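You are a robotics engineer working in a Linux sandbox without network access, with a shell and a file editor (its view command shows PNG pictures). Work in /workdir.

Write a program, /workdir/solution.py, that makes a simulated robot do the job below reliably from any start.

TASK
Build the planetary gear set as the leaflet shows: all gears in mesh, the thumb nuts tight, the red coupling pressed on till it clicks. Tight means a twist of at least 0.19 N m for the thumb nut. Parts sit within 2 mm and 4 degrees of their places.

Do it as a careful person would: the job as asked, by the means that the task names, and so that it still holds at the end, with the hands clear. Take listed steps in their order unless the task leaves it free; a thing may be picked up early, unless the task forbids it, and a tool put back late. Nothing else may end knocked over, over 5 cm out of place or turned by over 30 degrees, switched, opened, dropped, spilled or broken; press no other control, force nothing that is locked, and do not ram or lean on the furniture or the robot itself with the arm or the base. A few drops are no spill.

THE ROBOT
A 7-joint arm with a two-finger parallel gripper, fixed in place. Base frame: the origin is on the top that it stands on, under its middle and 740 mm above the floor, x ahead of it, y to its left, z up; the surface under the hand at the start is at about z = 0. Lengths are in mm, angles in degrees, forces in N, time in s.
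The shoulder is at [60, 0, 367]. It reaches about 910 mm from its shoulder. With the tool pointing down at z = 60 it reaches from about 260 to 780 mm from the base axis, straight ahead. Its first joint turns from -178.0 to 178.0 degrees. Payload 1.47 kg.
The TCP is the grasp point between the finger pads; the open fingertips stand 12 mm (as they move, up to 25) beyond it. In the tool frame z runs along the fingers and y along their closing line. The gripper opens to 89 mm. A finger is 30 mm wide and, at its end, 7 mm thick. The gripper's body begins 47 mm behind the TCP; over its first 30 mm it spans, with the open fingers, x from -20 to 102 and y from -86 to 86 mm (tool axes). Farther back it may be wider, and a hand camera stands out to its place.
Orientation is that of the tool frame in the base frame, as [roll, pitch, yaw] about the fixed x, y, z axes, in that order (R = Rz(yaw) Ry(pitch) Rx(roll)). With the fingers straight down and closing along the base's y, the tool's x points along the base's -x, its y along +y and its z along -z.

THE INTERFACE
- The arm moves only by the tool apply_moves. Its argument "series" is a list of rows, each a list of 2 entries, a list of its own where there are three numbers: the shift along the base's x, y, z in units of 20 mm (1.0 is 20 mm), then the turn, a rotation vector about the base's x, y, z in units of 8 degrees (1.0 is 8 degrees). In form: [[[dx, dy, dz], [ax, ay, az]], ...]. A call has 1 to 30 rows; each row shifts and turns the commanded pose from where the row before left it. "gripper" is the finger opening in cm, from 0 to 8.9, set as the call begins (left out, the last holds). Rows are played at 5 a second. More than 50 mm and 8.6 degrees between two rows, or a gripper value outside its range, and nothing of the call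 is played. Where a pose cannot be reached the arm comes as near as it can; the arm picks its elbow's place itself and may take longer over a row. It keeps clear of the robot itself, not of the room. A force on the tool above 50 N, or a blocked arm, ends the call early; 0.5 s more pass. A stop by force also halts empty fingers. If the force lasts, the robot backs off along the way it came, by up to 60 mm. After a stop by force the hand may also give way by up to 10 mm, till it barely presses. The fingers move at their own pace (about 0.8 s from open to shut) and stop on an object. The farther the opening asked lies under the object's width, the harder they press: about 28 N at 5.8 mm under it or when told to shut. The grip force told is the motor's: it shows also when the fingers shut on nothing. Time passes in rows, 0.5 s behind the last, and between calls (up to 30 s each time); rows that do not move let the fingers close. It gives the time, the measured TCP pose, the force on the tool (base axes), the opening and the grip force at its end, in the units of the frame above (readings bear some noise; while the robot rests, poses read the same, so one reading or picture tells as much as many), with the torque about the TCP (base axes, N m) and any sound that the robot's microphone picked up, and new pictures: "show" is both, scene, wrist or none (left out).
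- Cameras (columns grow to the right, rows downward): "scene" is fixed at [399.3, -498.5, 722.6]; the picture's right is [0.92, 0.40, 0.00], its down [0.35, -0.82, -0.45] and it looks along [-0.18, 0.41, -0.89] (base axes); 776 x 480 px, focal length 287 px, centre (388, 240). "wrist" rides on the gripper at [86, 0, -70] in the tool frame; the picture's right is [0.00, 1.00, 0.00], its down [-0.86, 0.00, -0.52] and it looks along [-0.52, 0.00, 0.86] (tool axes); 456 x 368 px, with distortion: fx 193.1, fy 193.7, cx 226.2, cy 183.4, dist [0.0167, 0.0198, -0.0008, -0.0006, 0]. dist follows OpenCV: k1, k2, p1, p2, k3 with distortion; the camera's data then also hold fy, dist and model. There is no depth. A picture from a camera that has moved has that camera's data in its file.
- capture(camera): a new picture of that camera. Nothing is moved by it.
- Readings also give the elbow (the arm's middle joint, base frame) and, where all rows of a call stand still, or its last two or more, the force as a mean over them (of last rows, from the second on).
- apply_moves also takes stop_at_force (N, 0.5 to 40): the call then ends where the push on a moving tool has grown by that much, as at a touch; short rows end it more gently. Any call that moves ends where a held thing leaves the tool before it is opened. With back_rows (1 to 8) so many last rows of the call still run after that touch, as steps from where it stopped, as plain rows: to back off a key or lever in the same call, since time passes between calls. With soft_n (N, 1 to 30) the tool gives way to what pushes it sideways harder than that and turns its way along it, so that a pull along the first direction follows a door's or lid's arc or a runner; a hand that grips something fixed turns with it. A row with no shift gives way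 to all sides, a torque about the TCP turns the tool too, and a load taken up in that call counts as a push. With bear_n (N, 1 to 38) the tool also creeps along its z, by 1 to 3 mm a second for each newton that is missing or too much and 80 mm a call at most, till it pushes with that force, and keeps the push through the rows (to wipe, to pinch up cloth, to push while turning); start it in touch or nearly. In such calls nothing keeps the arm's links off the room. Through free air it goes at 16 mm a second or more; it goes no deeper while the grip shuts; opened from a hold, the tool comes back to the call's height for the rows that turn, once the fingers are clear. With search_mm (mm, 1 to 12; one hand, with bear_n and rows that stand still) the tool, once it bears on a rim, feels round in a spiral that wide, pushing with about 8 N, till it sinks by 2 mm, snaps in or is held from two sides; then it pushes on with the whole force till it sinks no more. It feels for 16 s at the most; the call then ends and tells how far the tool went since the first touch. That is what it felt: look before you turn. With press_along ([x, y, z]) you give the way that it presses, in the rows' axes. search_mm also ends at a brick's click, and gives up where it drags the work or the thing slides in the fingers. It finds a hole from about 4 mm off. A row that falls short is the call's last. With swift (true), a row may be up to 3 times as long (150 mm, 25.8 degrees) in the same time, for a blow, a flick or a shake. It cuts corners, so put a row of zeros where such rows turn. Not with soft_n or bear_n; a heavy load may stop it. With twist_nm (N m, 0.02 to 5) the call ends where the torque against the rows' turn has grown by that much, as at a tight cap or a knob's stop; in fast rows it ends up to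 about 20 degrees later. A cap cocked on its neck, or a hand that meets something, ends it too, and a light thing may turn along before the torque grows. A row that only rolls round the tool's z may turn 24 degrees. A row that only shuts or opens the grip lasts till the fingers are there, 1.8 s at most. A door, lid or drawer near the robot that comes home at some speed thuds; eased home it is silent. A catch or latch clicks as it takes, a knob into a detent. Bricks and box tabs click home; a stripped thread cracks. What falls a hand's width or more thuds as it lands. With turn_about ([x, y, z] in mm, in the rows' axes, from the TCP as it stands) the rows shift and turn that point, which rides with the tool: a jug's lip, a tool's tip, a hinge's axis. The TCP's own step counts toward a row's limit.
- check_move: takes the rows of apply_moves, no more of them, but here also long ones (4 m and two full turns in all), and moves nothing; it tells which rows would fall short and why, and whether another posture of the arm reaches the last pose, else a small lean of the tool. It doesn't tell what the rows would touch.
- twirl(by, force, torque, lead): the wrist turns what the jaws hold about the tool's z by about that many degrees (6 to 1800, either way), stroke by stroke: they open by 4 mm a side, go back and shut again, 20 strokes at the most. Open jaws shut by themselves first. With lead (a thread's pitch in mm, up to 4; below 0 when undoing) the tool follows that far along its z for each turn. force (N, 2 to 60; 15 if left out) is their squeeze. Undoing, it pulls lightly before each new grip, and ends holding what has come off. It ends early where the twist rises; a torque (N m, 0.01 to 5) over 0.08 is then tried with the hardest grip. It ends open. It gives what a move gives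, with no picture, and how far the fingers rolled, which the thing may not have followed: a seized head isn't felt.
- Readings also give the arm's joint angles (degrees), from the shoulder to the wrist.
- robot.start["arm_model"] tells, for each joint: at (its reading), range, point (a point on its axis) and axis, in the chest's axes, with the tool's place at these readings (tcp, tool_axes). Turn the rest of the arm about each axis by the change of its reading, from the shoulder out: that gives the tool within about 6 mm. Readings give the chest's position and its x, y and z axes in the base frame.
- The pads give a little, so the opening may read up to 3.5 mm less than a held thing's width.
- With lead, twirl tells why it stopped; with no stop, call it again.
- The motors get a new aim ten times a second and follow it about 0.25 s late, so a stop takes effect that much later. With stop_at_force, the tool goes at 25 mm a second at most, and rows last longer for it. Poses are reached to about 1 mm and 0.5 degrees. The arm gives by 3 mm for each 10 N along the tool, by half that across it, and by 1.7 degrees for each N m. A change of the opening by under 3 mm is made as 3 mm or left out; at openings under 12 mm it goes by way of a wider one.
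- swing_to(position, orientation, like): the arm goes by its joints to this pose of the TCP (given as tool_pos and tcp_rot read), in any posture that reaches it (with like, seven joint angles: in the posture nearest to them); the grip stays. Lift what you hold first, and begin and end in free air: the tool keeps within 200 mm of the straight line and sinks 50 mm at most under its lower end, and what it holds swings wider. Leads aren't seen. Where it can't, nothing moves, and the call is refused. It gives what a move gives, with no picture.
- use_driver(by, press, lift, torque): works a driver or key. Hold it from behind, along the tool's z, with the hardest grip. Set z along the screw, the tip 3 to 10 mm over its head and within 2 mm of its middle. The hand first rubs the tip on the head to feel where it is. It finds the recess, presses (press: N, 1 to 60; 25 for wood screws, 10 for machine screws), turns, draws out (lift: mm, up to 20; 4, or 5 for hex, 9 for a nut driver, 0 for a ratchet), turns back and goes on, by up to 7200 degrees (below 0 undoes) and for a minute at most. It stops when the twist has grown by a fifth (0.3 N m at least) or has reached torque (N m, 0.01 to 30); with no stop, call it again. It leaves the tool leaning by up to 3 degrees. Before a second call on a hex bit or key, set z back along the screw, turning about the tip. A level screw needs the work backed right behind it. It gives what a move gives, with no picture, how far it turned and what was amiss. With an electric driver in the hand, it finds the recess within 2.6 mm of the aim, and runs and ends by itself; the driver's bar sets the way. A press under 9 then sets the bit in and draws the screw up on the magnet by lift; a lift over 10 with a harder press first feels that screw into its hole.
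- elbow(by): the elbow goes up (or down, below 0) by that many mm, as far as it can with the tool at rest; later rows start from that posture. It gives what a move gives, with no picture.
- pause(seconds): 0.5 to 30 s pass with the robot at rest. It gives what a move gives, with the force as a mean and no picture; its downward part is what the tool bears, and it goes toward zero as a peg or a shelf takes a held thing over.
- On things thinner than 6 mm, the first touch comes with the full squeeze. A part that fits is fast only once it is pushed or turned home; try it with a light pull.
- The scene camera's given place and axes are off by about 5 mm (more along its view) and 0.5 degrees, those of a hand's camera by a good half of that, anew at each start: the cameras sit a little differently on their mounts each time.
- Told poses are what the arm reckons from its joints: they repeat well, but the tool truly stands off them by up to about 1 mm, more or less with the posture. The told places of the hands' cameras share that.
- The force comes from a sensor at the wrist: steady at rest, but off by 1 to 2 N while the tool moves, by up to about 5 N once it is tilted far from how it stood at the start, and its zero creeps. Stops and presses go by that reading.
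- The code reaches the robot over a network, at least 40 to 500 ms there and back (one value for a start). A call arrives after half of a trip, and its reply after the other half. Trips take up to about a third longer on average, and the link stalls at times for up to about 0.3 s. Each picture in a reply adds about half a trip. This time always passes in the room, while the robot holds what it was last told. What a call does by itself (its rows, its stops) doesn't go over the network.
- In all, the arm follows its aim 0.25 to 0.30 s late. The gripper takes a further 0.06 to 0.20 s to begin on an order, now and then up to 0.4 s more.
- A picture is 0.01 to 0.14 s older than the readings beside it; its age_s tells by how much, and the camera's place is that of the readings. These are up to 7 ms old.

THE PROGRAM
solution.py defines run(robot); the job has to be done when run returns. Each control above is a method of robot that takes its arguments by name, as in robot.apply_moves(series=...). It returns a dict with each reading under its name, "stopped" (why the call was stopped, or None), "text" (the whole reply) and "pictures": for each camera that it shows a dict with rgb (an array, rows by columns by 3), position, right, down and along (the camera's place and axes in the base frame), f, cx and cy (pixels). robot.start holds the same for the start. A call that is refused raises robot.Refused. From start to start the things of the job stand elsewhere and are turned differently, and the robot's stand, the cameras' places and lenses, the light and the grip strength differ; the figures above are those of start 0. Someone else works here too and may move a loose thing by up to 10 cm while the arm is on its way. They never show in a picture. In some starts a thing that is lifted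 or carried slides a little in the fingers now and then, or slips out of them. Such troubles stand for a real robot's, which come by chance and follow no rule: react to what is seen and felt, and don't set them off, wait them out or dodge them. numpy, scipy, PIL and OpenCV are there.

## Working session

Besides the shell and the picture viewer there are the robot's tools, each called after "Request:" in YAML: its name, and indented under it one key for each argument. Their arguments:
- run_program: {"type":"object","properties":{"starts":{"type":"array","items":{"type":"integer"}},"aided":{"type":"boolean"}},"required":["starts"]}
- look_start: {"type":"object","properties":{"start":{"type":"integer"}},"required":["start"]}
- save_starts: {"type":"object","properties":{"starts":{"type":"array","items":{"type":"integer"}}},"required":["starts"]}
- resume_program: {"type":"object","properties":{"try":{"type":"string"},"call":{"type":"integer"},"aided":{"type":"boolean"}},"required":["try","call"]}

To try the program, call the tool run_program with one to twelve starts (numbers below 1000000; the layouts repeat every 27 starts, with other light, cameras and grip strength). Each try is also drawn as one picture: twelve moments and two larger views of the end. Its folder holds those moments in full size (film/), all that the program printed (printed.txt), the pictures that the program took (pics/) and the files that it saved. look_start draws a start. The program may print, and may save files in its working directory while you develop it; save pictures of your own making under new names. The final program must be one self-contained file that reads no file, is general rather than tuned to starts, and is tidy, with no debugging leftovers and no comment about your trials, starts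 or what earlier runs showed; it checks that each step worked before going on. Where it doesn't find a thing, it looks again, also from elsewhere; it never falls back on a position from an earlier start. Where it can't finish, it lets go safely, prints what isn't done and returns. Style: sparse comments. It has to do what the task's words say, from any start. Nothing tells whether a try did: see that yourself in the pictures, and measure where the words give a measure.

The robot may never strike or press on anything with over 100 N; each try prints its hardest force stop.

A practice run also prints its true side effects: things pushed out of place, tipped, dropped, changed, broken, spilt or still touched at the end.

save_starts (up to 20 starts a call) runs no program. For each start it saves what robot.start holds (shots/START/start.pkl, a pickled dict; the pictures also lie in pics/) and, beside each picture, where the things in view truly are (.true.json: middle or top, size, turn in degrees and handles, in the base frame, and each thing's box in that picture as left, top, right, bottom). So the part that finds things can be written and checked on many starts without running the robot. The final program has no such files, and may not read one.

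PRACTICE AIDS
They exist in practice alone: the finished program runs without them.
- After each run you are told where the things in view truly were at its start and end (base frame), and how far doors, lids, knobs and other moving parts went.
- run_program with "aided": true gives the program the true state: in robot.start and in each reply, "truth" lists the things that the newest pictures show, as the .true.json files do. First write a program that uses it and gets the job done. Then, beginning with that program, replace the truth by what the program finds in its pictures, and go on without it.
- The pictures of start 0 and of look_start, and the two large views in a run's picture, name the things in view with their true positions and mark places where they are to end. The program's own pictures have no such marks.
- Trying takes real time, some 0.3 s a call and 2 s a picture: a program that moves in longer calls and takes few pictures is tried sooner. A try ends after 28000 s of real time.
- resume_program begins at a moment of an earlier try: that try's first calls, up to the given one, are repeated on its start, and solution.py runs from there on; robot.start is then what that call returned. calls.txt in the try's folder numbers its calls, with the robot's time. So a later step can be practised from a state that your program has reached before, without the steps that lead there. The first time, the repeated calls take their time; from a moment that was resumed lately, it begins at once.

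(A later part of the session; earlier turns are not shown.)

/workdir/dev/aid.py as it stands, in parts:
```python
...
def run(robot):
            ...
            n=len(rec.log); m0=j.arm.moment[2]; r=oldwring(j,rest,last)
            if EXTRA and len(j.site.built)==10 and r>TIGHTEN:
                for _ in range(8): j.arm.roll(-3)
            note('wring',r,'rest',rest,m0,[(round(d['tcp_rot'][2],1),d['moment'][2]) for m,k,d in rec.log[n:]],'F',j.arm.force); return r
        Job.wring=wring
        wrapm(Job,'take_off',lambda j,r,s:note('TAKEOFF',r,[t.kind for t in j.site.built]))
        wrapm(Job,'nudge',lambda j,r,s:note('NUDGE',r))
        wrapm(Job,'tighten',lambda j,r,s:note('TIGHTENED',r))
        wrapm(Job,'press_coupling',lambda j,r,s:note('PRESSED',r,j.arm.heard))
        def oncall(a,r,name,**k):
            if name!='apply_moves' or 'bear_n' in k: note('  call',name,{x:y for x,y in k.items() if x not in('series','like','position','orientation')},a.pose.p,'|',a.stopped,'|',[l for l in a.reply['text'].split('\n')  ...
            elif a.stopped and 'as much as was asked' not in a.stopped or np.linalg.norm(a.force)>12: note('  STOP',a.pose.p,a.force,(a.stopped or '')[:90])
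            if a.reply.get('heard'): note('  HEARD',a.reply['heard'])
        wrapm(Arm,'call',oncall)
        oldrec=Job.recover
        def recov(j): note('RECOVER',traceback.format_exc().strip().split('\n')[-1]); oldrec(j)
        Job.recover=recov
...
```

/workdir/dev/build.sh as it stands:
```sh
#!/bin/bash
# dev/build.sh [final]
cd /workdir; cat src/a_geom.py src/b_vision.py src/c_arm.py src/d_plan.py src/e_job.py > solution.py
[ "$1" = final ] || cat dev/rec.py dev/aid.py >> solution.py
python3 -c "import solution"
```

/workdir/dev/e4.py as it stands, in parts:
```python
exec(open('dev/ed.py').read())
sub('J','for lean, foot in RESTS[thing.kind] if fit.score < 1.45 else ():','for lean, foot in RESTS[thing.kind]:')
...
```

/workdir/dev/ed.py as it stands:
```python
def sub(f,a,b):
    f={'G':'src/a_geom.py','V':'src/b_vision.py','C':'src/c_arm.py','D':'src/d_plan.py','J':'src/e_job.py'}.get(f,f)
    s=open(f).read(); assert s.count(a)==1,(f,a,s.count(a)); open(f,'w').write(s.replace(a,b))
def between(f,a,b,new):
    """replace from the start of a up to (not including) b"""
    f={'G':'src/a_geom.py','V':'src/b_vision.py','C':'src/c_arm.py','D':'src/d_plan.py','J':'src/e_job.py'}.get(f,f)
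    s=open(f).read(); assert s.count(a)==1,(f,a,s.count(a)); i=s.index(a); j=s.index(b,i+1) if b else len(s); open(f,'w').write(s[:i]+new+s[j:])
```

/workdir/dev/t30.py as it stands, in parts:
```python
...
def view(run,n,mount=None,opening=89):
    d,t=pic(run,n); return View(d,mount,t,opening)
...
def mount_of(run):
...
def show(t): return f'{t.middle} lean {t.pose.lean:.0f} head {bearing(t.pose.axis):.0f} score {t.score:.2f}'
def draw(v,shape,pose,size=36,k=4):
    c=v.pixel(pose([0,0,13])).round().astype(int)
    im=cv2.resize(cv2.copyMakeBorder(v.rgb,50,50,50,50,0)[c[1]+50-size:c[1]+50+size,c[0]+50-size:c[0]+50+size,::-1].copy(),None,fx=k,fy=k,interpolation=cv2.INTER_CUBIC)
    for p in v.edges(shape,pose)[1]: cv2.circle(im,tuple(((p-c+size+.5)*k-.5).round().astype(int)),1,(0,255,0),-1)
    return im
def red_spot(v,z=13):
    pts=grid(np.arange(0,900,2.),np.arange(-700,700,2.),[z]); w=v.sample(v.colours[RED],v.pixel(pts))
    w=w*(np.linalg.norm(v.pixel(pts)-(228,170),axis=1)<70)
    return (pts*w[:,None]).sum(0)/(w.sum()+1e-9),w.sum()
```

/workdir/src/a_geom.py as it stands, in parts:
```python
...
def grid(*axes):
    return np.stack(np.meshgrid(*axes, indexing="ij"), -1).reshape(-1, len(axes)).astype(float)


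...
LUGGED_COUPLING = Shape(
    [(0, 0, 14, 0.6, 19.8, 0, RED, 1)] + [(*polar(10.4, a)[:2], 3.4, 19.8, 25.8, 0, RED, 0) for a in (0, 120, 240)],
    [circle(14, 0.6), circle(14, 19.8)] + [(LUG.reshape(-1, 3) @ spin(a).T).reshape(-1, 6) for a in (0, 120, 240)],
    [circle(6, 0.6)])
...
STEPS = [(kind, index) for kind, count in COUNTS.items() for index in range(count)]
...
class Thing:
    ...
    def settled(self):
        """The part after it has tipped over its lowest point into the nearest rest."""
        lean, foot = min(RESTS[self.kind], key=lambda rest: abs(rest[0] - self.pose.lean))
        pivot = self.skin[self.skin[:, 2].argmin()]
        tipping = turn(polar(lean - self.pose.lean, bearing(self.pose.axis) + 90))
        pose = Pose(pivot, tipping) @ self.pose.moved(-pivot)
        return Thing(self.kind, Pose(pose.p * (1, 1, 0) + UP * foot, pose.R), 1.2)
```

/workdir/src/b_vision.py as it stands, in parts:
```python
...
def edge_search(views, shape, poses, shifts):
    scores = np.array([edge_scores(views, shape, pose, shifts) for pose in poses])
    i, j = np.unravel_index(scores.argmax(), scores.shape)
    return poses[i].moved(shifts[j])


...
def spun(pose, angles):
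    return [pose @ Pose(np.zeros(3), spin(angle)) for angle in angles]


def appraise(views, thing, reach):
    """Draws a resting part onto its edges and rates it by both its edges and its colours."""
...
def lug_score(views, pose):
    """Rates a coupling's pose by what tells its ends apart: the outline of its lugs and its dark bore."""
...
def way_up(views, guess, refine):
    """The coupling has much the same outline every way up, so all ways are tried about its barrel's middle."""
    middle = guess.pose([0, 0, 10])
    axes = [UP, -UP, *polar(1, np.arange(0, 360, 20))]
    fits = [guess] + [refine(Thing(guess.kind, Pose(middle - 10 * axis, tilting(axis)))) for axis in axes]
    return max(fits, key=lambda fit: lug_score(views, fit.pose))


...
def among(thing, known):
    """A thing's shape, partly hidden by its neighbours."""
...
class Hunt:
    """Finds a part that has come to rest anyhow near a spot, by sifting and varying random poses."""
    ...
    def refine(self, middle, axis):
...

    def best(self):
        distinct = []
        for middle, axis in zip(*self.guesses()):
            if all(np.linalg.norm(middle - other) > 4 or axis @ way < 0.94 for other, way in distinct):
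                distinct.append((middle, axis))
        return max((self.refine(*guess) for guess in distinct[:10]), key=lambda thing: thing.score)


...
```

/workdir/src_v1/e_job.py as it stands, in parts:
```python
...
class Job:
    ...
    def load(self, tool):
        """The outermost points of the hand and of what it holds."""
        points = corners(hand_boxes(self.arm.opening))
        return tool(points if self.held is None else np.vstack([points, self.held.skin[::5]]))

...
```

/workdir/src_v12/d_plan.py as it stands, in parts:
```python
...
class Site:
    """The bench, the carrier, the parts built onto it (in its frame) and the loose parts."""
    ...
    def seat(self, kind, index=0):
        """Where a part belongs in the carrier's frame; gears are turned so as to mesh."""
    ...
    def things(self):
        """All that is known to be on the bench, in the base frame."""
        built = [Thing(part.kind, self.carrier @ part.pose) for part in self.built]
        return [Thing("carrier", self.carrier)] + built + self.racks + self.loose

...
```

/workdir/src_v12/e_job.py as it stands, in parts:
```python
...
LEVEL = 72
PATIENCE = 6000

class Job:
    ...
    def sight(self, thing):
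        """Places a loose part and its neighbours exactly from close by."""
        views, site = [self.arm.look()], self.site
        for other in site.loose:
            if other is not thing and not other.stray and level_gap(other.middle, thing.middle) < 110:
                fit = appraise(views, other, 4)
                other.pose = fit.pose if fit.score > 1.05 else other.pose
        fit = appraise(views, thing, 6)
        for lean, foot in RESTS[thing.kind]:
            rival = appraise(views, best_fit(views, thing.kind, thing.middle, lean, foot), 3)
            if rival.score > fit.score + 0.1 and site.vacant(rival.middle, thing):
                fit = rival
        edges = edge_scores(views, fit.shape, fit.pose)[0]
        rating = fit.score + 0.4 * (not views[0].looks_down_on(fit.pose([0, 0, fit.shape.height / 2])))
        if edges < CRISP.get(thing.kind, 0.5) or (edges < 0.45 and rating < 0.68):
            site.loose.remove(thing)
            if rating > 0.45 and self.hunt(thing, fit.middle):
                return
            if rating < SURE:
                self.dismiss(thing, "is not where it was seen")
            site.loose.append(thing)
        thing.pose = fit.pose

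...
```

View /tmp/m.png

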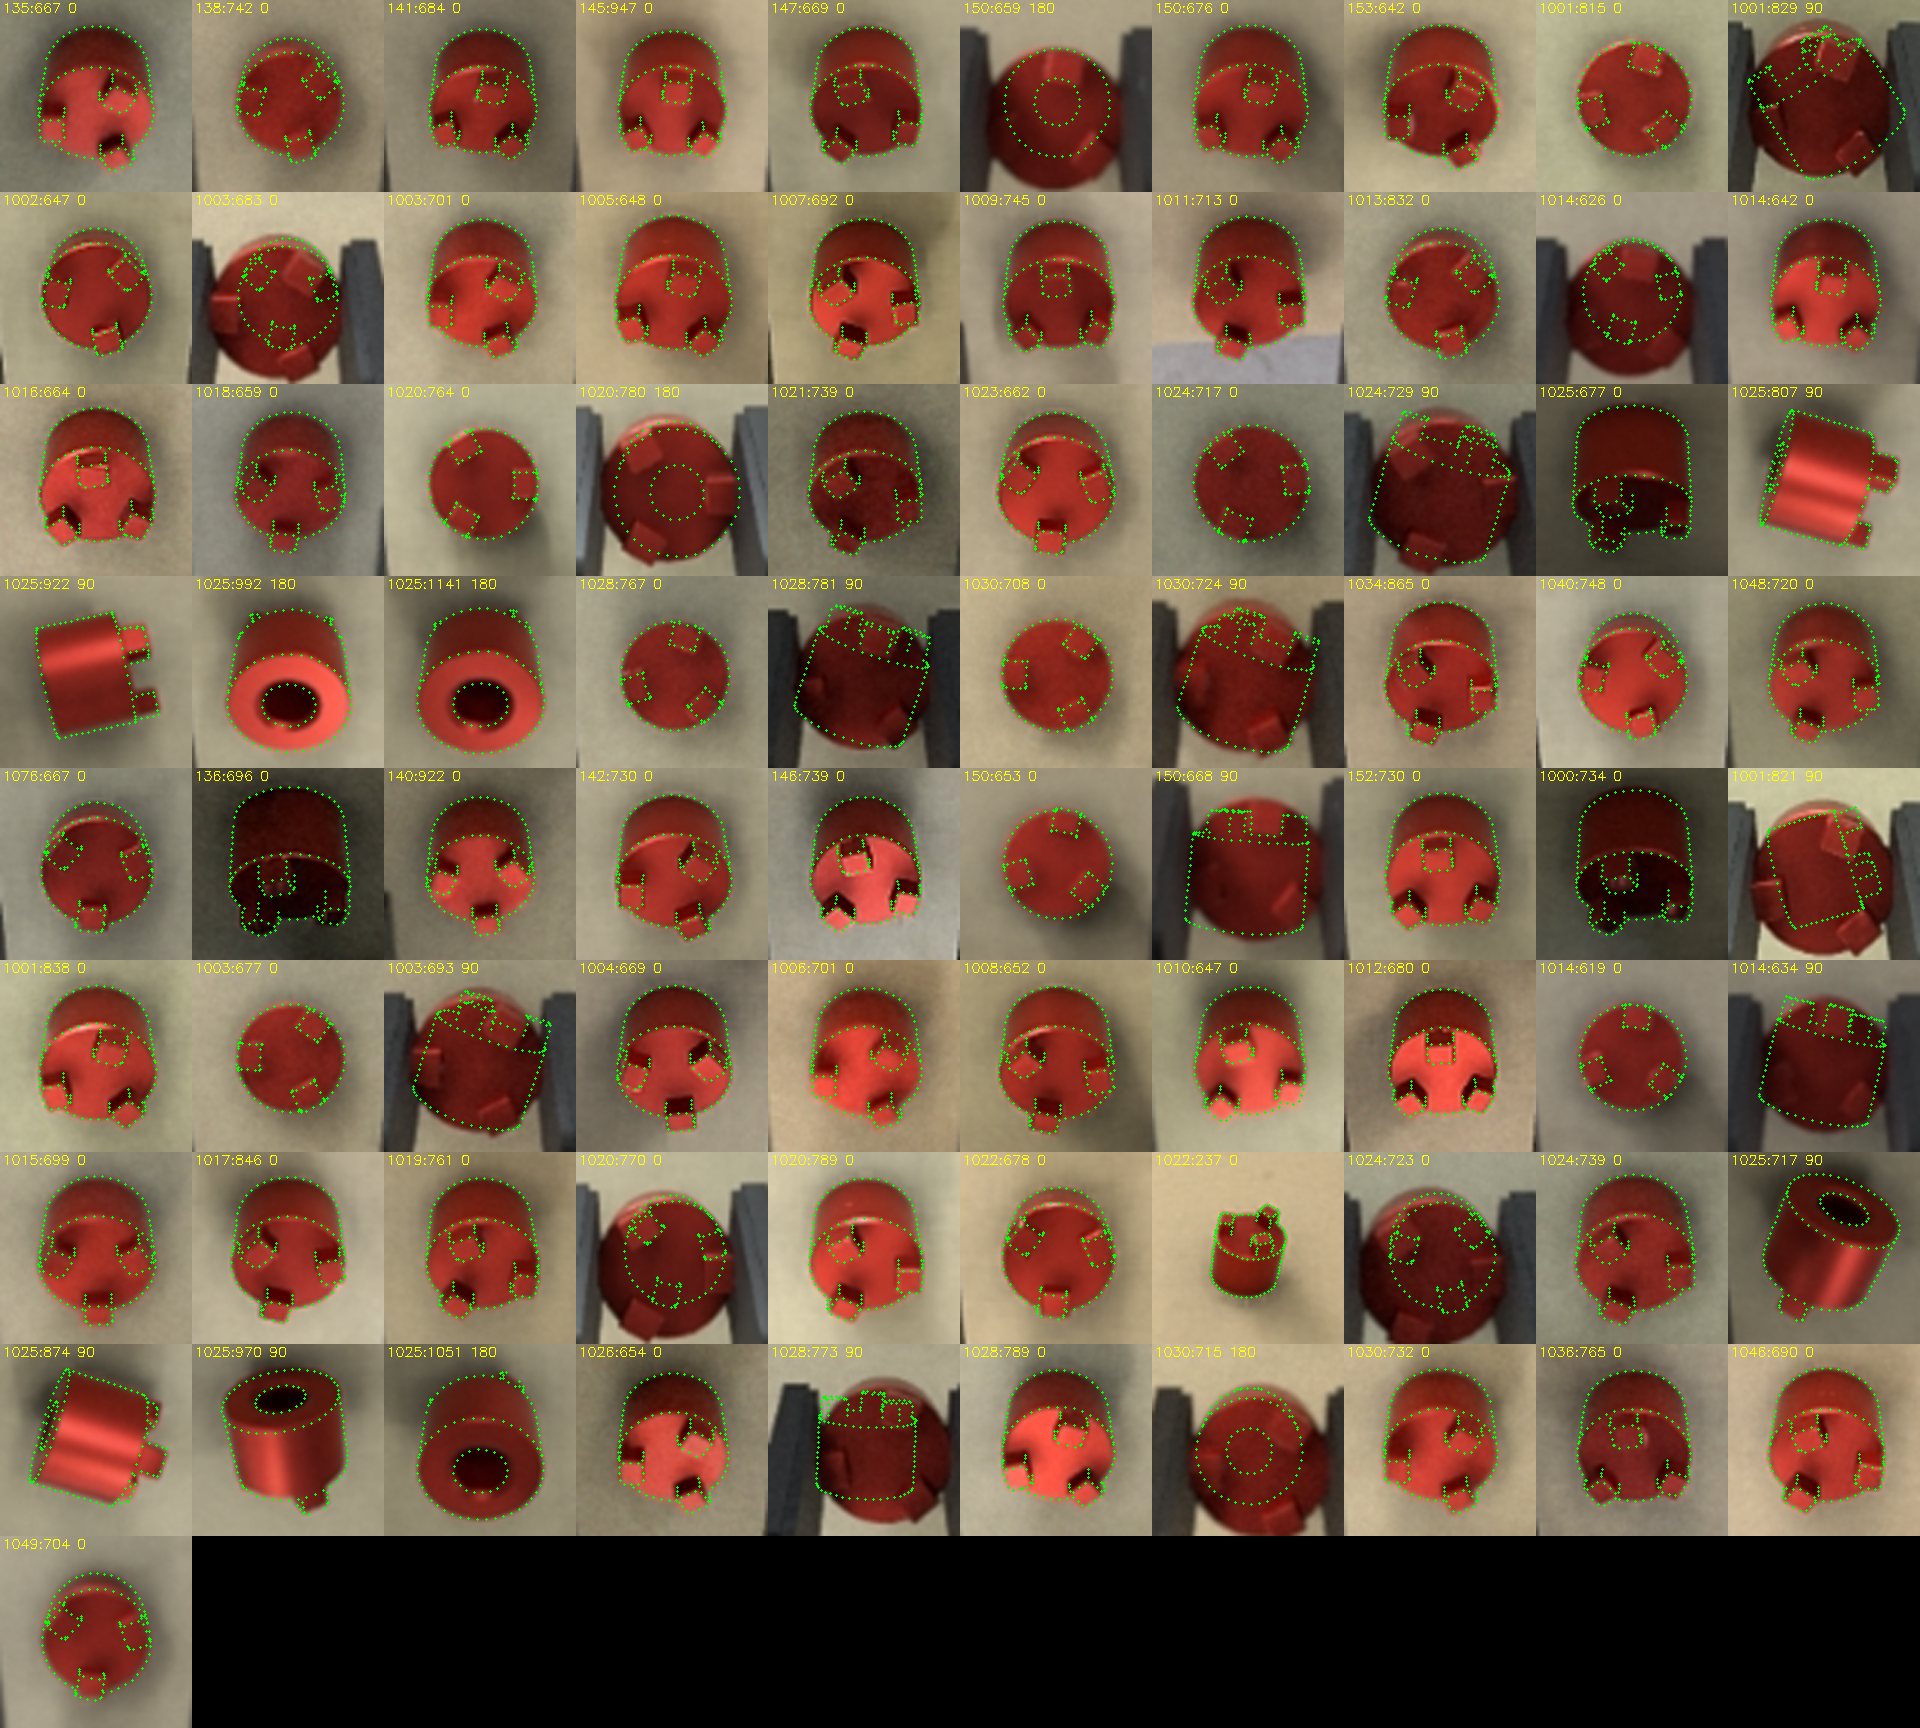

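```bash
cd /workdir; python3 - <<'E'
exec(open('dev/ed.py').read())
sub('V','''        return max((self.refine(*guess) for guess in distinct[:10]), key=lambda thing: thing.score)
''','''        best = max((self.refine(*guess) for guess in distinct[:10]), key=lambda thing: thing.score)
        return way_up(self.views, best, self.centred) if self.kind == "coupling" else best
''')
sub('V','''    def best(self):
''','''    def centred(self, thing):
        pose = edge_search(self.views, among(thing, self.known), [thing.pose], grid(*[np.arange(-4.5, 5, 1.5)] * 3))
        return self.refine(pose(self.middle), pose.axis)

    def best(self):
''')
sub('J','''                fit = rival
''','''                fit = rival
        if thing.kind == "coupling":
            fit = way_up(views, fit, lambda each: appraise(views, each.settled(), 6))
''')
E
cat > /tmp/a.py <<'E'
exec(open('dev/t30.py').read())
run='030_start1025'; m,car=mount_of(run)
site=Site(car)
for kind,i in STEPS[:-1]: site.built.append(Thing(kind,site.seat(kind,i)))
rows=[]
L=((721,724,727,730,733),(810,813,816,819,822),(877,880,883,886,889),(925,928,931,934,937),(1234,1237,1241,1244,1247),(1482,1485,1488,1491,1494),(2497,2500,2503,2506,2509,2512)[1:])
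for ns in L[int(sys.argv[1])::2]:
    vs=[view(run,n,m) for n in ns]; s=red_spot(vs[0])[0] if ns[0]<1000 else car.p; t=time.time()
    h=Hunt(vs,'coupling',s,site.things()).best(); print(ns,show(h),'lug %.2f'%lug_score(vs,h.pose),time.time()-t)
    p=edge_search(vs,LUGGED_COUPLING,spun(h.pose,range(0,120,6)),np.zeros((1,3))); rows.append(np.hstack([draw(v,LUGGED_COUPLING,p,30,3) for v in vs]))
pickle.dump(rows,open(f'/tmp/ims{sys.argv[1]}.pkl','wb'))
E
(OMP_NUM_THREADS=1 python3 /tmp/a.py 0 &  OMP_NUM_THREADS=1 python3 /tmp/a.py 1; wait)
python3 - <<'E'
import pickle,numpy as np,cv2
ims=pickle.load(open('/tmp/ims0.pkl','rb'))+pickle.load(open('/tmp/ims1.pkl','rb'))
cv2.imwrite('/tmp/m.png',np.vstack(ims))
E
cat dev/rec.py dev/aid.py; for d in runs/02[4-9]* runs/030*; do echo $(tail -1 $d/calls.txt | cut -d' ' -f2) $d $(tail -1 $d/printed.txt | cut -c1-20); done | sort -n | tail -12
```

```text
(810, 813, 816, 819, 822) [487.38 -56.98  13.3 ] lean 90 head -98 score 0.58 lug 0.44 11.764307498931885
(925, 928, 931, 934, 937) [466.96 -56.88  13.46] lean 90 head -98 score 0.56 lug 0.45 13.842368841171265
(1482, 1485, 1488, 1491, 1494) [499.92  79.28  88.35] lean 179 head -171 score 0.64 lug 0.72 12.874451637268066
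(721, 724, 727, 730, 733) [209.35 263.18  13.3 ] lean 91 head -79 score 0.50 lug 0.33 15.35754919052124
(877, 880, 883, 886, 889) [466.38 -56.13  13.67] lean 89 head -97 score 0.57 lug 0.44 11.77790379524231
(1234, 1237, 1241, 1244, 1247) [500.35  80.4   88.39] lean 179 head 18 score 0.63 lug 0.71 13.49476957321167
(2500, 2503, 2506, 2509, 2512) [502.56  76.95  89.05] lean 179 head -49 score 0.68 lug 0.62 12.802901268005371


import pickle, time
np.set_printoptions(precision=2, suppress=True, linewidth=170)
NM={'ring gear':'ring','planet pin':'pin','planet gear':'planet','bronze bush':'bush','sun gear':'sun','carrier cover':'cover','thumb nut':'nut','drive coupling':'coupling','planet carrier':'carrier','leaflet':'leaflet'}
class Rec:
    def __init__(s, robot):
        s.r=robot; s.start=robot.start; s.Refused=robot.Refused; s.log=[('start',{},s.strip(robot.start))]
    def strip(s,d):
        d=dict(d)
        if d.get('pictures'):
            d['pictures']={k:dict(v,rgb=cv2.imencode('.png',np.asarray(v['rgb']))[1]) for k,v in d['pictures'].items()}
        return d
    def __getattr__(s,name):
        def f(**k):
            try: d=getattr(s.r,name)(**k)
            except s.Refused as e:
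                s.log.append((name,k,{'refused':str(e)})); raise
            s.log.append((name,k,s.strip(d))); return d
        return f
    def save(s): pickle.dump(s.log,open('log.pkl','wb'))

import traceback, base64, zlib
NOTES=[]; STATES=[]; STATE=None; HUNTS=[]; MOUNT=[None]; DROPS={}; DROP_R=80; LIMIT=1e9; EXTRA=False
_run=run
def run(robot):
    rec=Rec(robot)
    def note(*a): NOTES.append(f"{len(rec.log)-1} t{rec.log[-1][2].get('clock',0):.0f} "+' '.join(str(np.round(x,2)) if isinstance(x,(float,np.floating,np.ndarray)) else str(x) for x in a))
    def truth():
        for m,k,d in rec.log[::-1]:
            if d.get('truth'): return d['truth']
        return []
    def err(kind,pose):
        c=pose([0,0,SHAPES[kind].height/2]); T=[t for t in truth() if NM.get(t['name'])==kind]
        if not T: return 'notruth'
        t=min(T,key=lambda t:np.linalg.norm(c-t['centre']))
        return f"err{np.round(c-t['centre'],1)} lean {pose.lean:.1f}/{t['tilt']}"+(f" dyaw {wrap(pose.yaw-t['yaw'],PERIODS[kind]):.1f}" if kind in PERIODS else '')
    def wrapm(cls,name,after):
        old=getattr(cls,name)
        def f(self,*a,**k):
            r=old(self,*a,**k); after(self,r,*a,**k); return r
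        setattr(cls,name,f)
    G=globals(); last=[0]
    es=G['edge_scores']
    def es2(*a,**k):
        r=es(*a,**k); last[0]=float(r.max()); return r
    G['edge_scores']=es2
    ap=G['appraise']
    def ap2(views,thing,reach):
        r=ap(views,thing,reach)
        if reach==6: note('sight',thing.kind,r.score,'edge',last[0],'moved',r.pose.p-thing.pose.p,err(r.kind,r.pose))
        return r
    G['appraise']=ap2
    if not hasattr(Job,'_w'):
        Job._w=1
        wrapm(Job,'place_carrier',lambda j,r,t:note('place_carrier',r,last[0],err('carrier',j.site.carrier)))
        wrapm(Job,'calibrate',lambda j,r:note('calib',j.arm.mount,last[0],err('carrier',j.site.carrier)))
        wrapm(Job,'survey',lambda j,r,*a:note('survey',len(j.site.loose),'; '.join(f'{t.kind} {t.score:.2f} {t.pose.p.round()} {t.pose.lean:.0f}' for t in j.site.loose)))
        wrapm(Job,'track',lambda j,r,v:note('track',r,j.site.carrier.p,j.site.carrier.yaw))
        wrapm(Job,'match',lambda j,r,v,p:note(' match',p.kind,r.score,err(p.kind,j.site.carrier@r.pose)))
        wrapm(Job,'watch_hold',lambda j,r,v:note('hold',j.held.kind,j.held.score,j.held.pose.p,err(j.held.kind,v.tool@j.held.pose)))
        wrapm(Job,'grasp',lambda j,_,t,r:note('GRASP',t.kind,t.pose.p,'tilt',180-r.tool.lean,'cost',r.cost,'op',j.arm.opening,'gf',j.arm.reply['grip_force'],'off',j.arm.pose.p-r.tool.p,'q',j.arm.joints.round()))
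        wrapm(Job,'feel',lambda j,r,g,*a:note(' feel left',r,'side',(j.arm.pose.p-g.p)[:2],'F',j.arm.force,bool(j.arm.stopped)))
        wrapm(Job,'insert',lambda j,r,k,i,a:note('INSERT',k,i,r,'foot',j.site.carrier.inverse()((j.arm.pose@j.held.pose).p)-j.site.seat(k,i).p*(1,1,0),'q',j.arm.joints.round()))
        wrapm(Job,'set_down',lambda j,r,*a:note('SETDOWN',j.site.loose[-1].pose.lean,j.site.loose[-1].pose.p))
        wrapm(Hunt,'best',lambda h,r:note('HUNT',h.kind,len(h.views),r.score,r.pose(h.middle),err(r.kind,r.pose)) or HUNTS.append(dict(call=len(rec.log)-1,n=len(h.views),kind=h.kind,spot=h.spot,known=[(t.kind,t.pose.p,t.pose.R) for t in h.known],mount=MOUNT[0])))
        wrapm(Job,'calibrate',lambda j,r:MOUNT.__setitem__(0,j.arm.mount))
        oldins=Job.insert; dropped=set(); rng=np.random.default_rng(int(abs(list(robot.start['pictures'].values())[0]['position'][0])*1000))
        car=[t for t in robot.start.get('truth') or [] if t['name']=='planet carrier']
        first=[s for (x,y),s in DROPS.items() if car and np.hypot(car[0]['centre'][0]-x,car[0]['centre'][1]-y)<3]
        def insert(j,k,i,a):
            if first and STEPS.index((k,i))>=first[0] and (k,i) not in dropped:
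                dropped.add((k,i)); seat=j.letting_go(k,i); spot=j.site.carrier.p+polar(rng.uniform(5,DROP_R),rng.uniform(0,360),max(74,j.site.assembly().height+9))
                j.travel(Pose(spot,spun(seat,[a])[0].R)@j.held.pose.inverse())
                j.arm.move(j.arm.pose.moved(polar(20,rng.uniform(0,360),2)),8,gripper=(j.arm.opening+5)/10); j.arm.move(j.arm.pose.moved(UP*45)); j.arm.grip(0); note('DROP',k,j.site.carrier.inverse()(spot)); j.arm.pose=j.arm.pose.moved(-UP*45)
                try: j.check_motion()
                finally: j.arm.pose=j.arm.pose.moved(UP*45)
            return oldins(j,k,i,a)
        Job.insert=insert
        oldstep=Job.step
        def step(j,k,i):
            if j.arm.reply['clock']>LIMIT: raise Trouble('time limit of this test')
            oldstep(j,k,i)
        Job.step=step
        oldwring=Job.wring
        def wring(j,rest,last):
            n=len(rec.log); m0=j.arm.moment[2]; r=oldwring(j,rest,last)
            if EXTRA and len(j.site.built)==10 and r>TIGHTEN:
                for _ in range(8): j.arm.roll(-3)
            note('wring',r,'rest',rest,m0,[(round(d['tcp_rot'][2],1),d['moment'][2]) for m,k,d in rec.log[n:]],'F',j.arm.force); return r
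        Job.wring=wring
        wrapm(Job,'take_off',lambda j,r,s:note('TAKEOFF',r,[t.kind for t in j.site.built]))
        wrapm(Job,'nudge',lambda j,r,s:note('NUDGE',r))
        wrapm(Job,'tighten',lambda j,r,s:note('TIGHTENED',r))
        wrapm(Job,'press_coupling',lambda j,r,s:note('PRESSED',r,j.arm.heard))
        def oncall(a,r,name,**k):
            if name!='apply_moves' or 'bear_n' in k: note('  call',name,{x:y for x,y in k.items() if x not in('series','like','position','orientation')},a.pose.p,'|',a.stopped,'|',[l for l in a.reply['text'].split('\n') if l.split(':')[0] not in KNOWN])
            elif a.stopped and 'as much as was asked' not in a.stopped or np.linalg.norm(a.force)>12: note('  STOP',a.pose.p,a.force,(a.stopped or '')[:90])
            if a.reply.get('heard'): note('  HEARD',a.reply['heard'])
        wrapm(Arm,'call',oncall)
        oldrec=Job.recover
        def recov(j): note('RECOVER',traceback.format_exc().strip().split('\n')[-1]); oldrec(j)
        Job.recover=recov
        oldfit=Job.fit
        def fit(j,k,i):
            P=lambda t:(t.kind,t.pose.p,t.pose.R,t.score)
            STATES.append(dict(call=len(rec.log)-1,kind=k,index=i,mount=j.arm.mount,carrier=(j.site.carrier.p,j.site.carrier.R),built=[P(t) for t in j.site.built],loose=[P(t) for t in j.site.loose],surveyed=j.surveyed,margins=zlib.compress(np.clip(j.site.margins,-120,120).astype(np.int8).tobytes()),start={k:v for k,v in robot.start.items() if k not in('pictures','truth')}))
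            note('==== fit',k,i); return oldfit(j,k,i)
        Job.fit=fit
    if STATE:
        st=pickle.loads(base64.b64decode(STATE)); now=rec.start; rec.start=dict(st['start'],pictures=dict.fromkeys(('scene','wrist'),now['pictures']['wrist']))
        def build(j):
            j.arm.note(now); j.arm.mount=st['mount']; j.site.carrier=Pose(*st['carrier']); T=lambda t:Thing(t[0],Pose(t[1],t[2]),t[3])
            j.site.built=[T(t) for t in st['built']]; j.site.loose=[T(t) for t in st['loose']]; j.surveyed=st['surveyed']
            j.site.margins=np.frombuffer(zlib.decompress(st['margins']),np.int8).reshape(j.site.margins.shape).astype(np.float32)
            while j.site.open_steps() and len(j.site.built)<st.get('upto',99): j.step(*j.site.open_steps()[0])
        Job.build=build
    try: _run(rec)
    except Exception: print(traceback.format_exc()[-700:]); note(traceback.format_exc())
    finally:
        rec.save(); open('notes.txt','w').write('\n'.join(NOTES)); pickle.dump(STATES,open('states.pkl','wb')); pickle.dump(HUNTS,open('hunts.pkl','wb'))
KNOWN='stopped text clock tool_pos tcp_rot wrist_force moment opening grip_force elbow pictures truth'.split()+['joint angles','chest position','chest axes','mean force','stops so far','joints allow a turn about the tool\'s z of']
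1355.8 runs/026_start142 The gear set is buil
1400.0 runs/030_start1049 The gear set is buil
1408.8 runs/027_start1007 The gear set is buil
1415.0 runs/030_start1048 The gear set is buil
1449.1 runs/028_start1017 The gear set is buil
1463.1 runs/028_start1020 The gear set is buil
1484.4 runs/030_start1034 The gear set is buil
1485.6 runs/028_start1013 The gear set is buil
1537.0 runs/030_start1028 The gear set is buil
1579.9 runs/026_start145 The gear set is buil
1610.0 runs/026_start140 The gear set is buil
5203.8 runs/030_start1025 Stopped: the couplin
```

View /tmp/m.png

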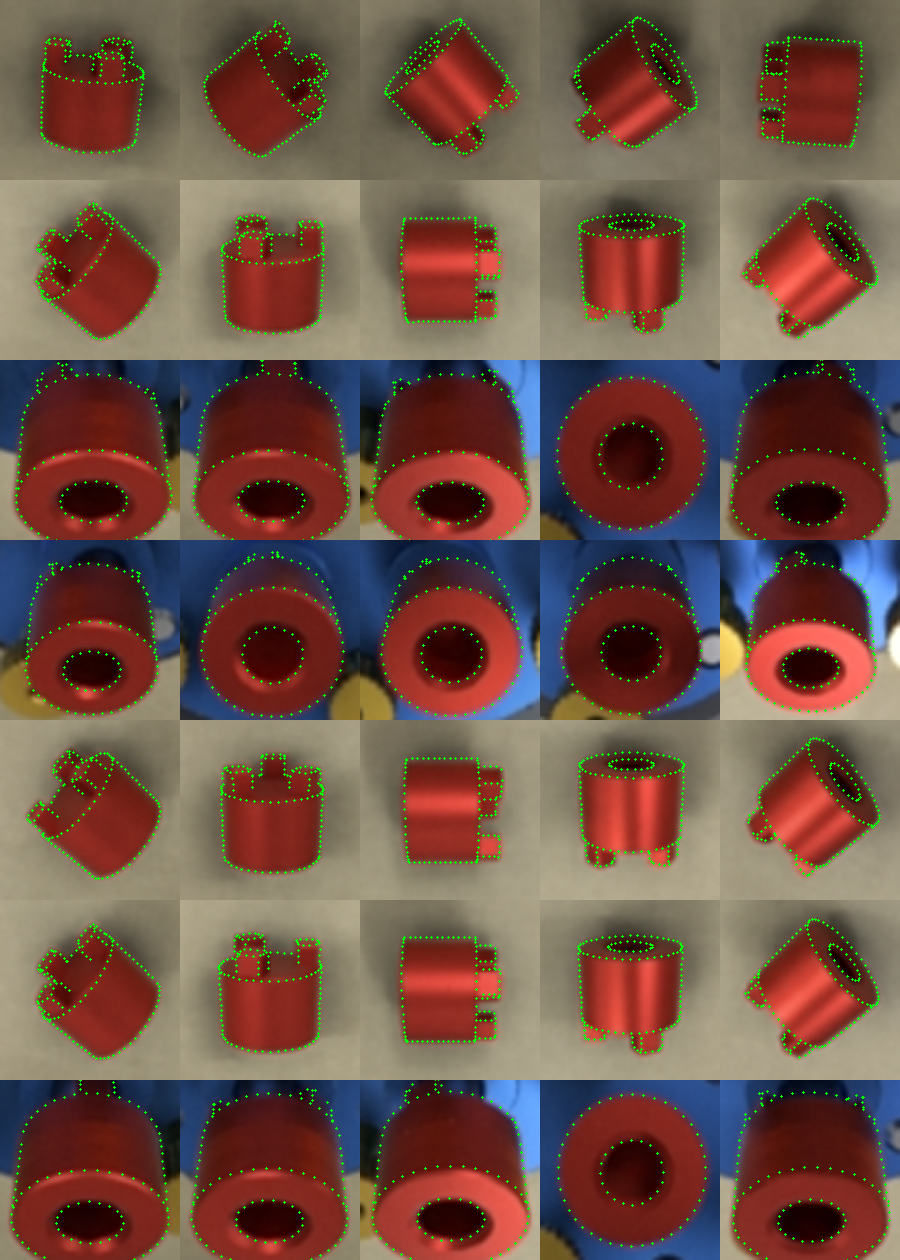

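```bash
cd /workdir; cat dev/resume.py; sed -n 1,60p src/c_arm.py; sed -n 618,640p runs/030_start1025/calls.txt; awk '$4!="apply_moves"' runs/030_start1025/calls.txt | awk '$1>600 && $1<1200' | tr '\n' ';'
```

```text
"""dev/resume.py RUN CALL [extra.py]: builds solution.py that goes on from the state saved at that call"""
import sys,pickle,base64,os
os.system('dev/build.sh')
st=[s for s in pickle.load(open(f'runs/{sys.argv[1]}/states.pkl','rb')) if s['call']==int(sys.argv[2])][0]
open('solution.py','a').write(f"\nSTATE={base64.b64encode(pickle.dumps(st))!r}\n"+(open(sys.argv[3]).read() if len(sys.argv)>3 else ''))


# ---------------------------------------------------------------- the arm

FINGERS_DOWN = np.diag([1.0, -1.0, -1.0])
STILL = [[0, 0, 0], [0, 0, 0]]


def hand_pose(p, heading, tilt=0.0):
    """Fingers down, the camera toward the heading, the fingertips tilted toward it."""
    return Pose(np.array(p, float), spin(heading) @ turn([0, -tilt, 0]) @ FINGERS_DOWN)


def heading_of(pose):
    return bearing(pose.R[:, 1]) + 90


def line(a, b, step=40.0, angle=8.0):
    shift, rotation = b.p - a.p, turn_between(a.R, b.R)
    count = int(max(np.linalg.norm(shift) / step, np.linalg.norm(rotation) / angle)) + 1
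    return [a.moved(shift * k / count, rotation * k / count) for k in range(1, count + 1)]


class Arm:
    def __init__(self, robot):
        self.robot, self.mount, self.heard = robot, np.zeros(6), ""
        self.note(robot.start)
        model = robot.start["arm_model"]
        chest = Pose(np.array(robot.start["chest position"]), np.array(robot.start["chest axes"]).T)
        self.links = (chest(model["point"]), np.array(model["axis"]) @ chest.R.T, np.array(model["at"]))
        self.link_tool = Pose(chest(model["tcp"]), self.pose.R)
        self.limits = np.array(model["range"])
        self.shoulder = self.links[0][1]

    def note(self, reply):
        rotation = Rotation.from_euler("xyz", reply["tcp_rot"], degrees=True).as_matrix()
        self.pose = Pose(np.array(reply["tool_pos"], float), rotation)
        self.force, self.moment = np.array(reply["wrist_force"]), np.array(reply["moment"])
        self.joints, self.opening = np.array(reply["joint angles"]), reply["opening"]
        self.stopped, self.reply = reply["stopped"], reply
        self.heard += str(reply.get("heard", ""))

    def call(self, name, **arguments):
        try:
            self.note(getattr(self.robot, name)(**arguments))
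        except self.robot.Refused as refusal:
            raise Trouble(f"{name} was refused: {refusal}") from refusal

    def azimuth(self, p):
        return bearing(p - self.shoulder)

    def radius(self, p):
        return float(level_gap(p, self.shoulder))

    def spare_reach(self, pose):
        """How much farther the arm could stretch toward this pose."""
        wrist = pose.inverse()(self.shoulder) + (0, 0, 246.8)
        return 648.5 - float(np.hypot(wrist[2], np.hypot(*wrist[:2]) - 76))

    def plain_posture(self, pose):
618 1034.8 s apply_moves
619 1035.7 s apply_moves
620 1041.1 s check_move
621 1044.9 s apply_moves
622 1047.2 s apply_moves
623 1048.1 s apply_moves
624 1052.9 s check_move
625 1053.8 s apply_moves
626 1056.1 s apply_moves
627 1057.4 s apply_moves
628 1065.2 s apply_moves
629 1066.2 s apply_moves
630 1066.6 s check_move
631 1066.8 s check_move
632 1067.1 s check_move
633 1067.3 s check_move
634 1069.0 s apply_moves
635 1070.1 s apply_moves
636 1071.6 s apply_moves
637 1074.6 s apply_moves
638 1075.5 s apply_moves
639 1077.5 s apply_moves
640 1078.4 s apply_moves
620 1041.1 s check_move;624 1052.9 s check_move;630 1066.6 s check_move;631 1066.8 s check_move;632 1067.1 s check_move;633 1067.3 s check_move;658 1109.0 s swing_to;659 1110.4 s check_move;663 1118.8 s check_move;666 1126.5 s check_move;669 1130.0 s check_move;672 1134.8 s check_move;675 1139.5 s check_move;678 1153.5 s check_move;729 1323.3 s check_move;730 1323.5 s check_move;731 1323.6 s check_move;732 1323.9 s check_move;733 1324.1 s check_move;744 1345.1 s swing_to;745 1345.9 s check_move;749 1352.1 s check_move;752 1358.3 s check_move;755 1361.9 s check_move;758 1366.5 s check_move;761 1371.1 s check_move;764 1384.8 s check_move;788 1456.0 s elbow;789 1457.2 s elbow;791 1458.6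 s check_move;792 1458.8 s check_move;793 1459.0 s check_move;794 1459.2 s check_move;795 1459.4 s check_move;796 1459.6 s check_move;797 1459.9 s check_move;798 1460.1 s check_move;807 1478.8 s swing_to;808 1479.5 s check_move;812 1485.9 s check_move;815 1492.3 s check_move;818 1495.9 s check_move;821 1500.5 s check_move;824 1505.1 s check_move;827 1519.2 s check_move;855 1566.4 s check_move;859 1574.3 s check_move;862 1580.1 s check_move;865 1583.6 s check_move;868 1588.4 s check_move;871 1593.0 s check_move;874 1609.8 s check_move;902 1663.5 s check_move;906 1674.3 s check_move;912 1681.7 s check_move;913 1682.7 s check_move;914 1682.9 s check_move;923 1708.2 s swing_to;924 1708.8 s check_move;928 1715.1 s check_move;963 1803.2 s check_move;964 1803.4 s check_move;965 1803.6 s check_move;966 1803.8 s check_move;967 1804.0 s check_move;968 1804.2 s check_move;981 1823.3 s check_move;985 1829.7 s check_move;1009 1884.0 s check_move;1010 1884.2 s check_move;1011 1884.4 s check_move;1012 1884.5 s check_move;1013 1884.8 s check_move;1014 1884.9 s check_move;1025 1901.7 s check_move;1029 1907.4 s check_move;1053 1960.5 s check_move;1054 1960.7 s check_move;1055 1960.9 s check_move;1056 1961.1 s check_move;1057 1961.3 s check_move;1058 1961.5 s check_move;1059 1961.7 s check_move;1070 1979.0 s check_move;1074 1985.0 s check_move;1163 2126.8 s check_move;1166 2131.6 s check_move;1169 2135.1 s check_move;1172 2138.6 s check_move;1175 2141.7 s check_move;1178 2156.0 s check_move;
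```

Request:
save_starts:
  starts: [1025]

```text
shots/1025: start.pkl, pics/000_scene.true.json, pics/000_wrist.true.json
```

```bash
cd /workdir; python3 - <<'E'
exec(open('dev/ed.py').read())
sub('J','PATIENCE = 6000','PATIENCE = 3600')
sub('dev/aid.py',"first=[s for","first=FIRST or [s for")
sub('dev/aid.py',"LIMIT=1e9;","LIMIT=1e9; FIRST=[]; SEED=0;")
sub('dev/aid.py',"*1000))\n","*1000)+SEED)\n")
E
cat > /tmp/state.py <<'E'
exec(open('dev/t30.py').read())
import zlib
m,car=mount_of('030_start1025'); site=Site(car)
for kind,i in STEPS[:-1]: site.built.append(Thing(kind,site.seat(kind,i)))
start=pickle.load(open('shots/1025/start.pkl','rb'))
st=dict(call=638,mount=m,carrier=(car.p,car.R),built=[(t.kind,t.pose.p,t.pose.R,1.) for t in site.built],loose=[],surveyed=False,margins=zlib.compress(site.margins.astype(np.int8).tobytes()),start={k:v for k,v in start.items() if k not in('pictures','truth')})
pickle.dump([st],open('runs/030_start1025/states.pkl','wb'))
E
python3 /tmp/state.py; echo "PATIENCE=1900" > /tmp/extra.py; python3 dev/resume.py 030_start1025 638 /tmp/extra.py; python3 -c "import solution"
```

```text
(no output)
```

Request:
resume_program:
  try: "030_start1025"
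  call: 638

```text
start 1025: the program ran to its end; ended at 1239 s after 100 calls; force stops 0; side effects: none; picture: runs/032_start1025/film.png
truly, at the start (base frame, mm): planet carrier middle [499.0, 79.0, 32.0], turned -2.0 degrees; ring gear middle [239.0, -26.0, 7.0], turned 78.0 degrees; planet pin middle [509.0, 215.0, 25.0], turned -98.0 degrees; planet gear middle [442.0, 224.0, 12.0], turned 135.0 degrees; planet pin middle [563.0, 235.0, 25.0], turned -176.0 degrees; planet gear middle [614.0, 218.0, 12.0], turned 99.0 degrees; planet pin middle [748.0, 205.0, 25.0], turned 5.0 degrees; planet gear middle [595.0, -65.0, 12.0], turned -95.0 degrees; bronze bush middle [641.0, 36.0, 7.0], turned 93.0 degrees; sun gear middle [793.0, -20.0, 35.0], turned -114.0 degrees; carrier cover middle [260.0, 178.0, 9.0], turned -51.0 degrees; thumb nut middle [369.0, 200.0, 12.0], turned 38.0 degrees; thumb nut middle [733.0, -43.0, 12.0], turned 2.0 degrees; thumb nut middle [723.0, 317.0, 12.0], turned -154.0 degrees; drive coupling middle [152.0, 163.0, 13.0], turned 27.0 degrees; leaflet middle [455.0, 393.0, 133.0], turned -4.0 degrees
truly, at the end (base frame, mm): planet carrier middle [499.0, 79.0, 32.0], turned -2.0 degrees; ring gear middle [499.0, 79.0, 29.0], turned 171.0 degrees; planet pin middle [500.0, 113.0, 30.0], turned -117.0 degrees; planet gear middle [500.0, 113.0, 34.0], turned 130.0 degrees; planet pin middle [469.0, 63.0, 30.0], turned 170.0 degrees; planet gear middle [528.0, 61.0, 34.0], turned 154.0 degrees; planet pin middle [528.0, 61.0, 30.0], turned 4.0 degrees; planet gear middle [470.0, 63.0, 34.0], turned -159.0 degrees; carrier cover middle [500.0, 79.0, 56.0], turned -2.0 degrees; thumb nut middle [531.0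, 96.0, 65.0], turned 2.0 degrees; thumb nut middle [469.0, 98.0, 65.0], turned -45.0 degrees; thumb nut middle [498.0, 43.0, 65.0], turned 164.0 degrees; drive coupling middle [500.0, 79.0, 83.0], turned -115.0 degrees; leaflet middle [455.0, 393.0, 133.0], turned -4.0 degrees
The gear set is built. The nuts hold  N m; the coupling clicked home.
```

```bash
cd /workdir; grep -v "^[0-9]* t[0-9]* sight" runs/032_start1025/notes.txt | cut -c1-170
```

```text
0 t1076 ==== fit coupling 0
16 t1100 survey 1 coupling 1.07 [210. 266.   0.] 0
19 t1110  feel left -0.04 side [1.16 0.36] F [ 0.1  0.8 -0.8] False
23 t1118  feel left -0.42 side [0.01 0.11] F [-0.4 -0.4 -0.9] False
27 t1124  feel left 0.29 side [ 0.32 -0.45] F [-0.4 -0.5 -0.9] False
28 t1126 GRASP coupling [207.66 273.93  14.  ] tilt 55.0 cost 47.17 op 27.5 gf 28.0 off [ 0.22 -0.55 -0.32] q [-37.  69.  20. 157. -69. -26. -65.]
32 t1133   call elbow {'by': 150} [473.2  74.7 328.9] | None | ['out of reach, approached as far as the arm can: row 1']
34 t1135   call elbow {'by': 150} [473.2  74.9 328.9] | None | ['out of reach, approached as far as the arm can: row 1']
38 t1140  feel left -0.9 side [0.1 0.3] F [ 0.4  0.8 -1.5] False
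38 t1140 hold coupling 0.69 [ 9.68  0.85 35.15] notruth
49 t1147  feel left -0.14 side [ 1.26 -0.26] F [ 0.3  0.4 -0.9] False
50 t1148 hold coupling 0.75 [ 9.69  0.7  35.18] notruth
53 t1153  feel left 4.17 side [ 0.2  -0.15] F [0.1 0.4 0.1] True
55 t1156 SETDOWN 0.0 [448.95 -52.56   0.  ]
55 t1156 ==== fit coupling 0
57 t1163   call swing_to {} [473.   75.  329.7] | None | []
60 t1168  feel left 0.79 side [0.25 0.36] F [ 0.2  0.8 -0.9] False
64 t1174  feel left 0.32 side [-0.13 -0.49] F [ 0.   0.8 -0.9] False
65 t1175 GRASP coupling [447.83 -52.61   0.  ] tilt 0.0 cost -5.94 op 27.9 gf 27.5 off [ 0.17 -0.79  0.63] q [ -5.  28.  -2. 143.   7.  10. -26.]
68 t1181 hold coupling 0.65 [-0.29  0.32 30.45] notruth
68 t1181 track True [500.1   79.61   0.57] -1.95
72 t1186  feel left 9.67 side [ 0.13 -0.27] F [ 0.2  0.7 -2.4] True
73 t1187  feel left 8.38 side [0.4 0. ] F [-0.2  0.6 -1.2] True
74 t1205   call apply_moves {'bear_n': 8, 'search_mm': 4, 'press_along': [0, 0, -1]} [500.2  78.7 104. ] | None | ['the tool went since the first touch: [-0.6, -1.2, -1.9
75 t1206  feel left 6.18 side [0.1 0.1] F [ 0.2  1.7 -0.4] True
75 t1206 INSERT coupling 0 True foot [ 0.62 -0.72 73.18] q [ 10.  20.   0. 135.   1.  24.  -1.]
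79 t1211 track True [499.92  79.56   0.58] -1.93
85 t1220  feel left 9.44 side [-0.42 -1.06] F [ 0.3  0.8 -1. ] True
92 t1229   STOP [501.7  80.5 124.1] [-3.5  1.7 14.9] 
93 t1230   STOP [501.6  80.5 123.8] [-3.7  1.7 16.7] 
94 t1231   STOP [501.6  80.5 123.7] [-3.8  1.7 17.2] 
95 t1232   HEARD snap
96 t1233   STOP [497.5  79.1 126.2] [ 0.1  0.8 -1.4] stopped in row 4: the held thing left the tool; the commanded pose is now the measured one
97 t1235 PRESSED True snap
99 t1238 track True [500.09  79.7    0.72] -2.01
99 t1238  match coupling 0.67 notruth
```

```bash
cd /workdir; printf "PATIENCE=1480\nFIRST=[13]\nDROP_R=30\n" > /tmp/extra.py; python3 dev/resume.py 030_start1025 638 /tmp/extra.py; python3 -c "import solution"
```

```text
(no output)
```

Request:
resume_program:
  try: "030_start1025"
  call: 638

```text
start 1025: the program ran to its end; ended at 1466 s after 222 calls; force stops 0; side effects: none; picture: runs/033_start1025/film.png
truly, at the start (base frame, mm): planet carrier middle [499.0, 79.0, 32.0], turned -2.0 degrees; ring gear middle [239.0, -26.0, 7.0], turned 78.0 degrees; planet pin middle [509.0, 215.0, 25.0], turned -98.0 degrees; planet gear middle [442.0, 224.0, 12.0], turned 135.0 degrees; planet pin middle [563.0, 235.0, 25.0], turned -176.0 degrees; planet gear middle [614.0, 218.0, 12.0], turned 99.0 degrees; planet pin middle [748.0, 205.0, 25.0], turned 5.0 degrees; planet gear middle [595.0, -65.0, 12.0], turned -95.0 degrees; bronze bush middle [641.0, 36.0, 7.0], turned 93.0 degrees; sun gear middle [793.0, -20.0, 35.0], turned -114.0 degrees; carrier cover middle [260.0, 178.0, 9.0], turned -51.0 degrees; thumb nut middle [369.0, 200.0, 12.0], turned 38.0 degrees; thumb nut middle [733.0, -43.0, 12.0], turned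 2.0 degrees; thumb nut middle [723.0, 317.0, 12.0], turned -154.0 degrees; drive coupling middle [152.0, 163.0, 13.0], turned 27.0 degrees; leaflet middle [455.0, 393.0, 133.0], turned -4.0 degrees
truly, at the end (base frame, mm): planet carrier middle [499.0, 79.0, 32.0], turned -2.0 degrees; ring gear middle [499.0, 79.0, 29.0], turned 171.0 degrees; planet pin middle [500.0, 113.0, 30.0], turned -117.0 degrees; planet gear middle [500.0, 113.0, 34.0], turned 129.0 degrees; planet pin middle [470.0, 63.0, 30.0], turned 170.0 degrees; planet gear middle [528.0, 61.0, 34.0], turned 154.0 degrees; planet pin middle [528.0, 61.0, 30.0], turned 4.0 degrees; planet gear middle [470.0, 63.0, 34.0], turned -159.0 degrees; carrier cover middle [500.0, 79.0, 56.0], turned -2.0 degrees; thumb nut middle [531.0, 96.0, 65.0], turned 2.0 degrees; thumb nut middle [469.0, 98.0, 65.0], turned -45.0 degrees; thumb nut middle [498.0, 43.0, 65.0], turned 164.0 degrees; drive coupling middle [500.0, 79.0, 83.0], turned -24.0 degrees; leaflet middle [455.0, 393.0, 133.0], turned -4.0 degrees
coupling: the coupling slipped out of the fingers
The gear set is built. The nuts hold  N m; the coupling clicked home.
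```

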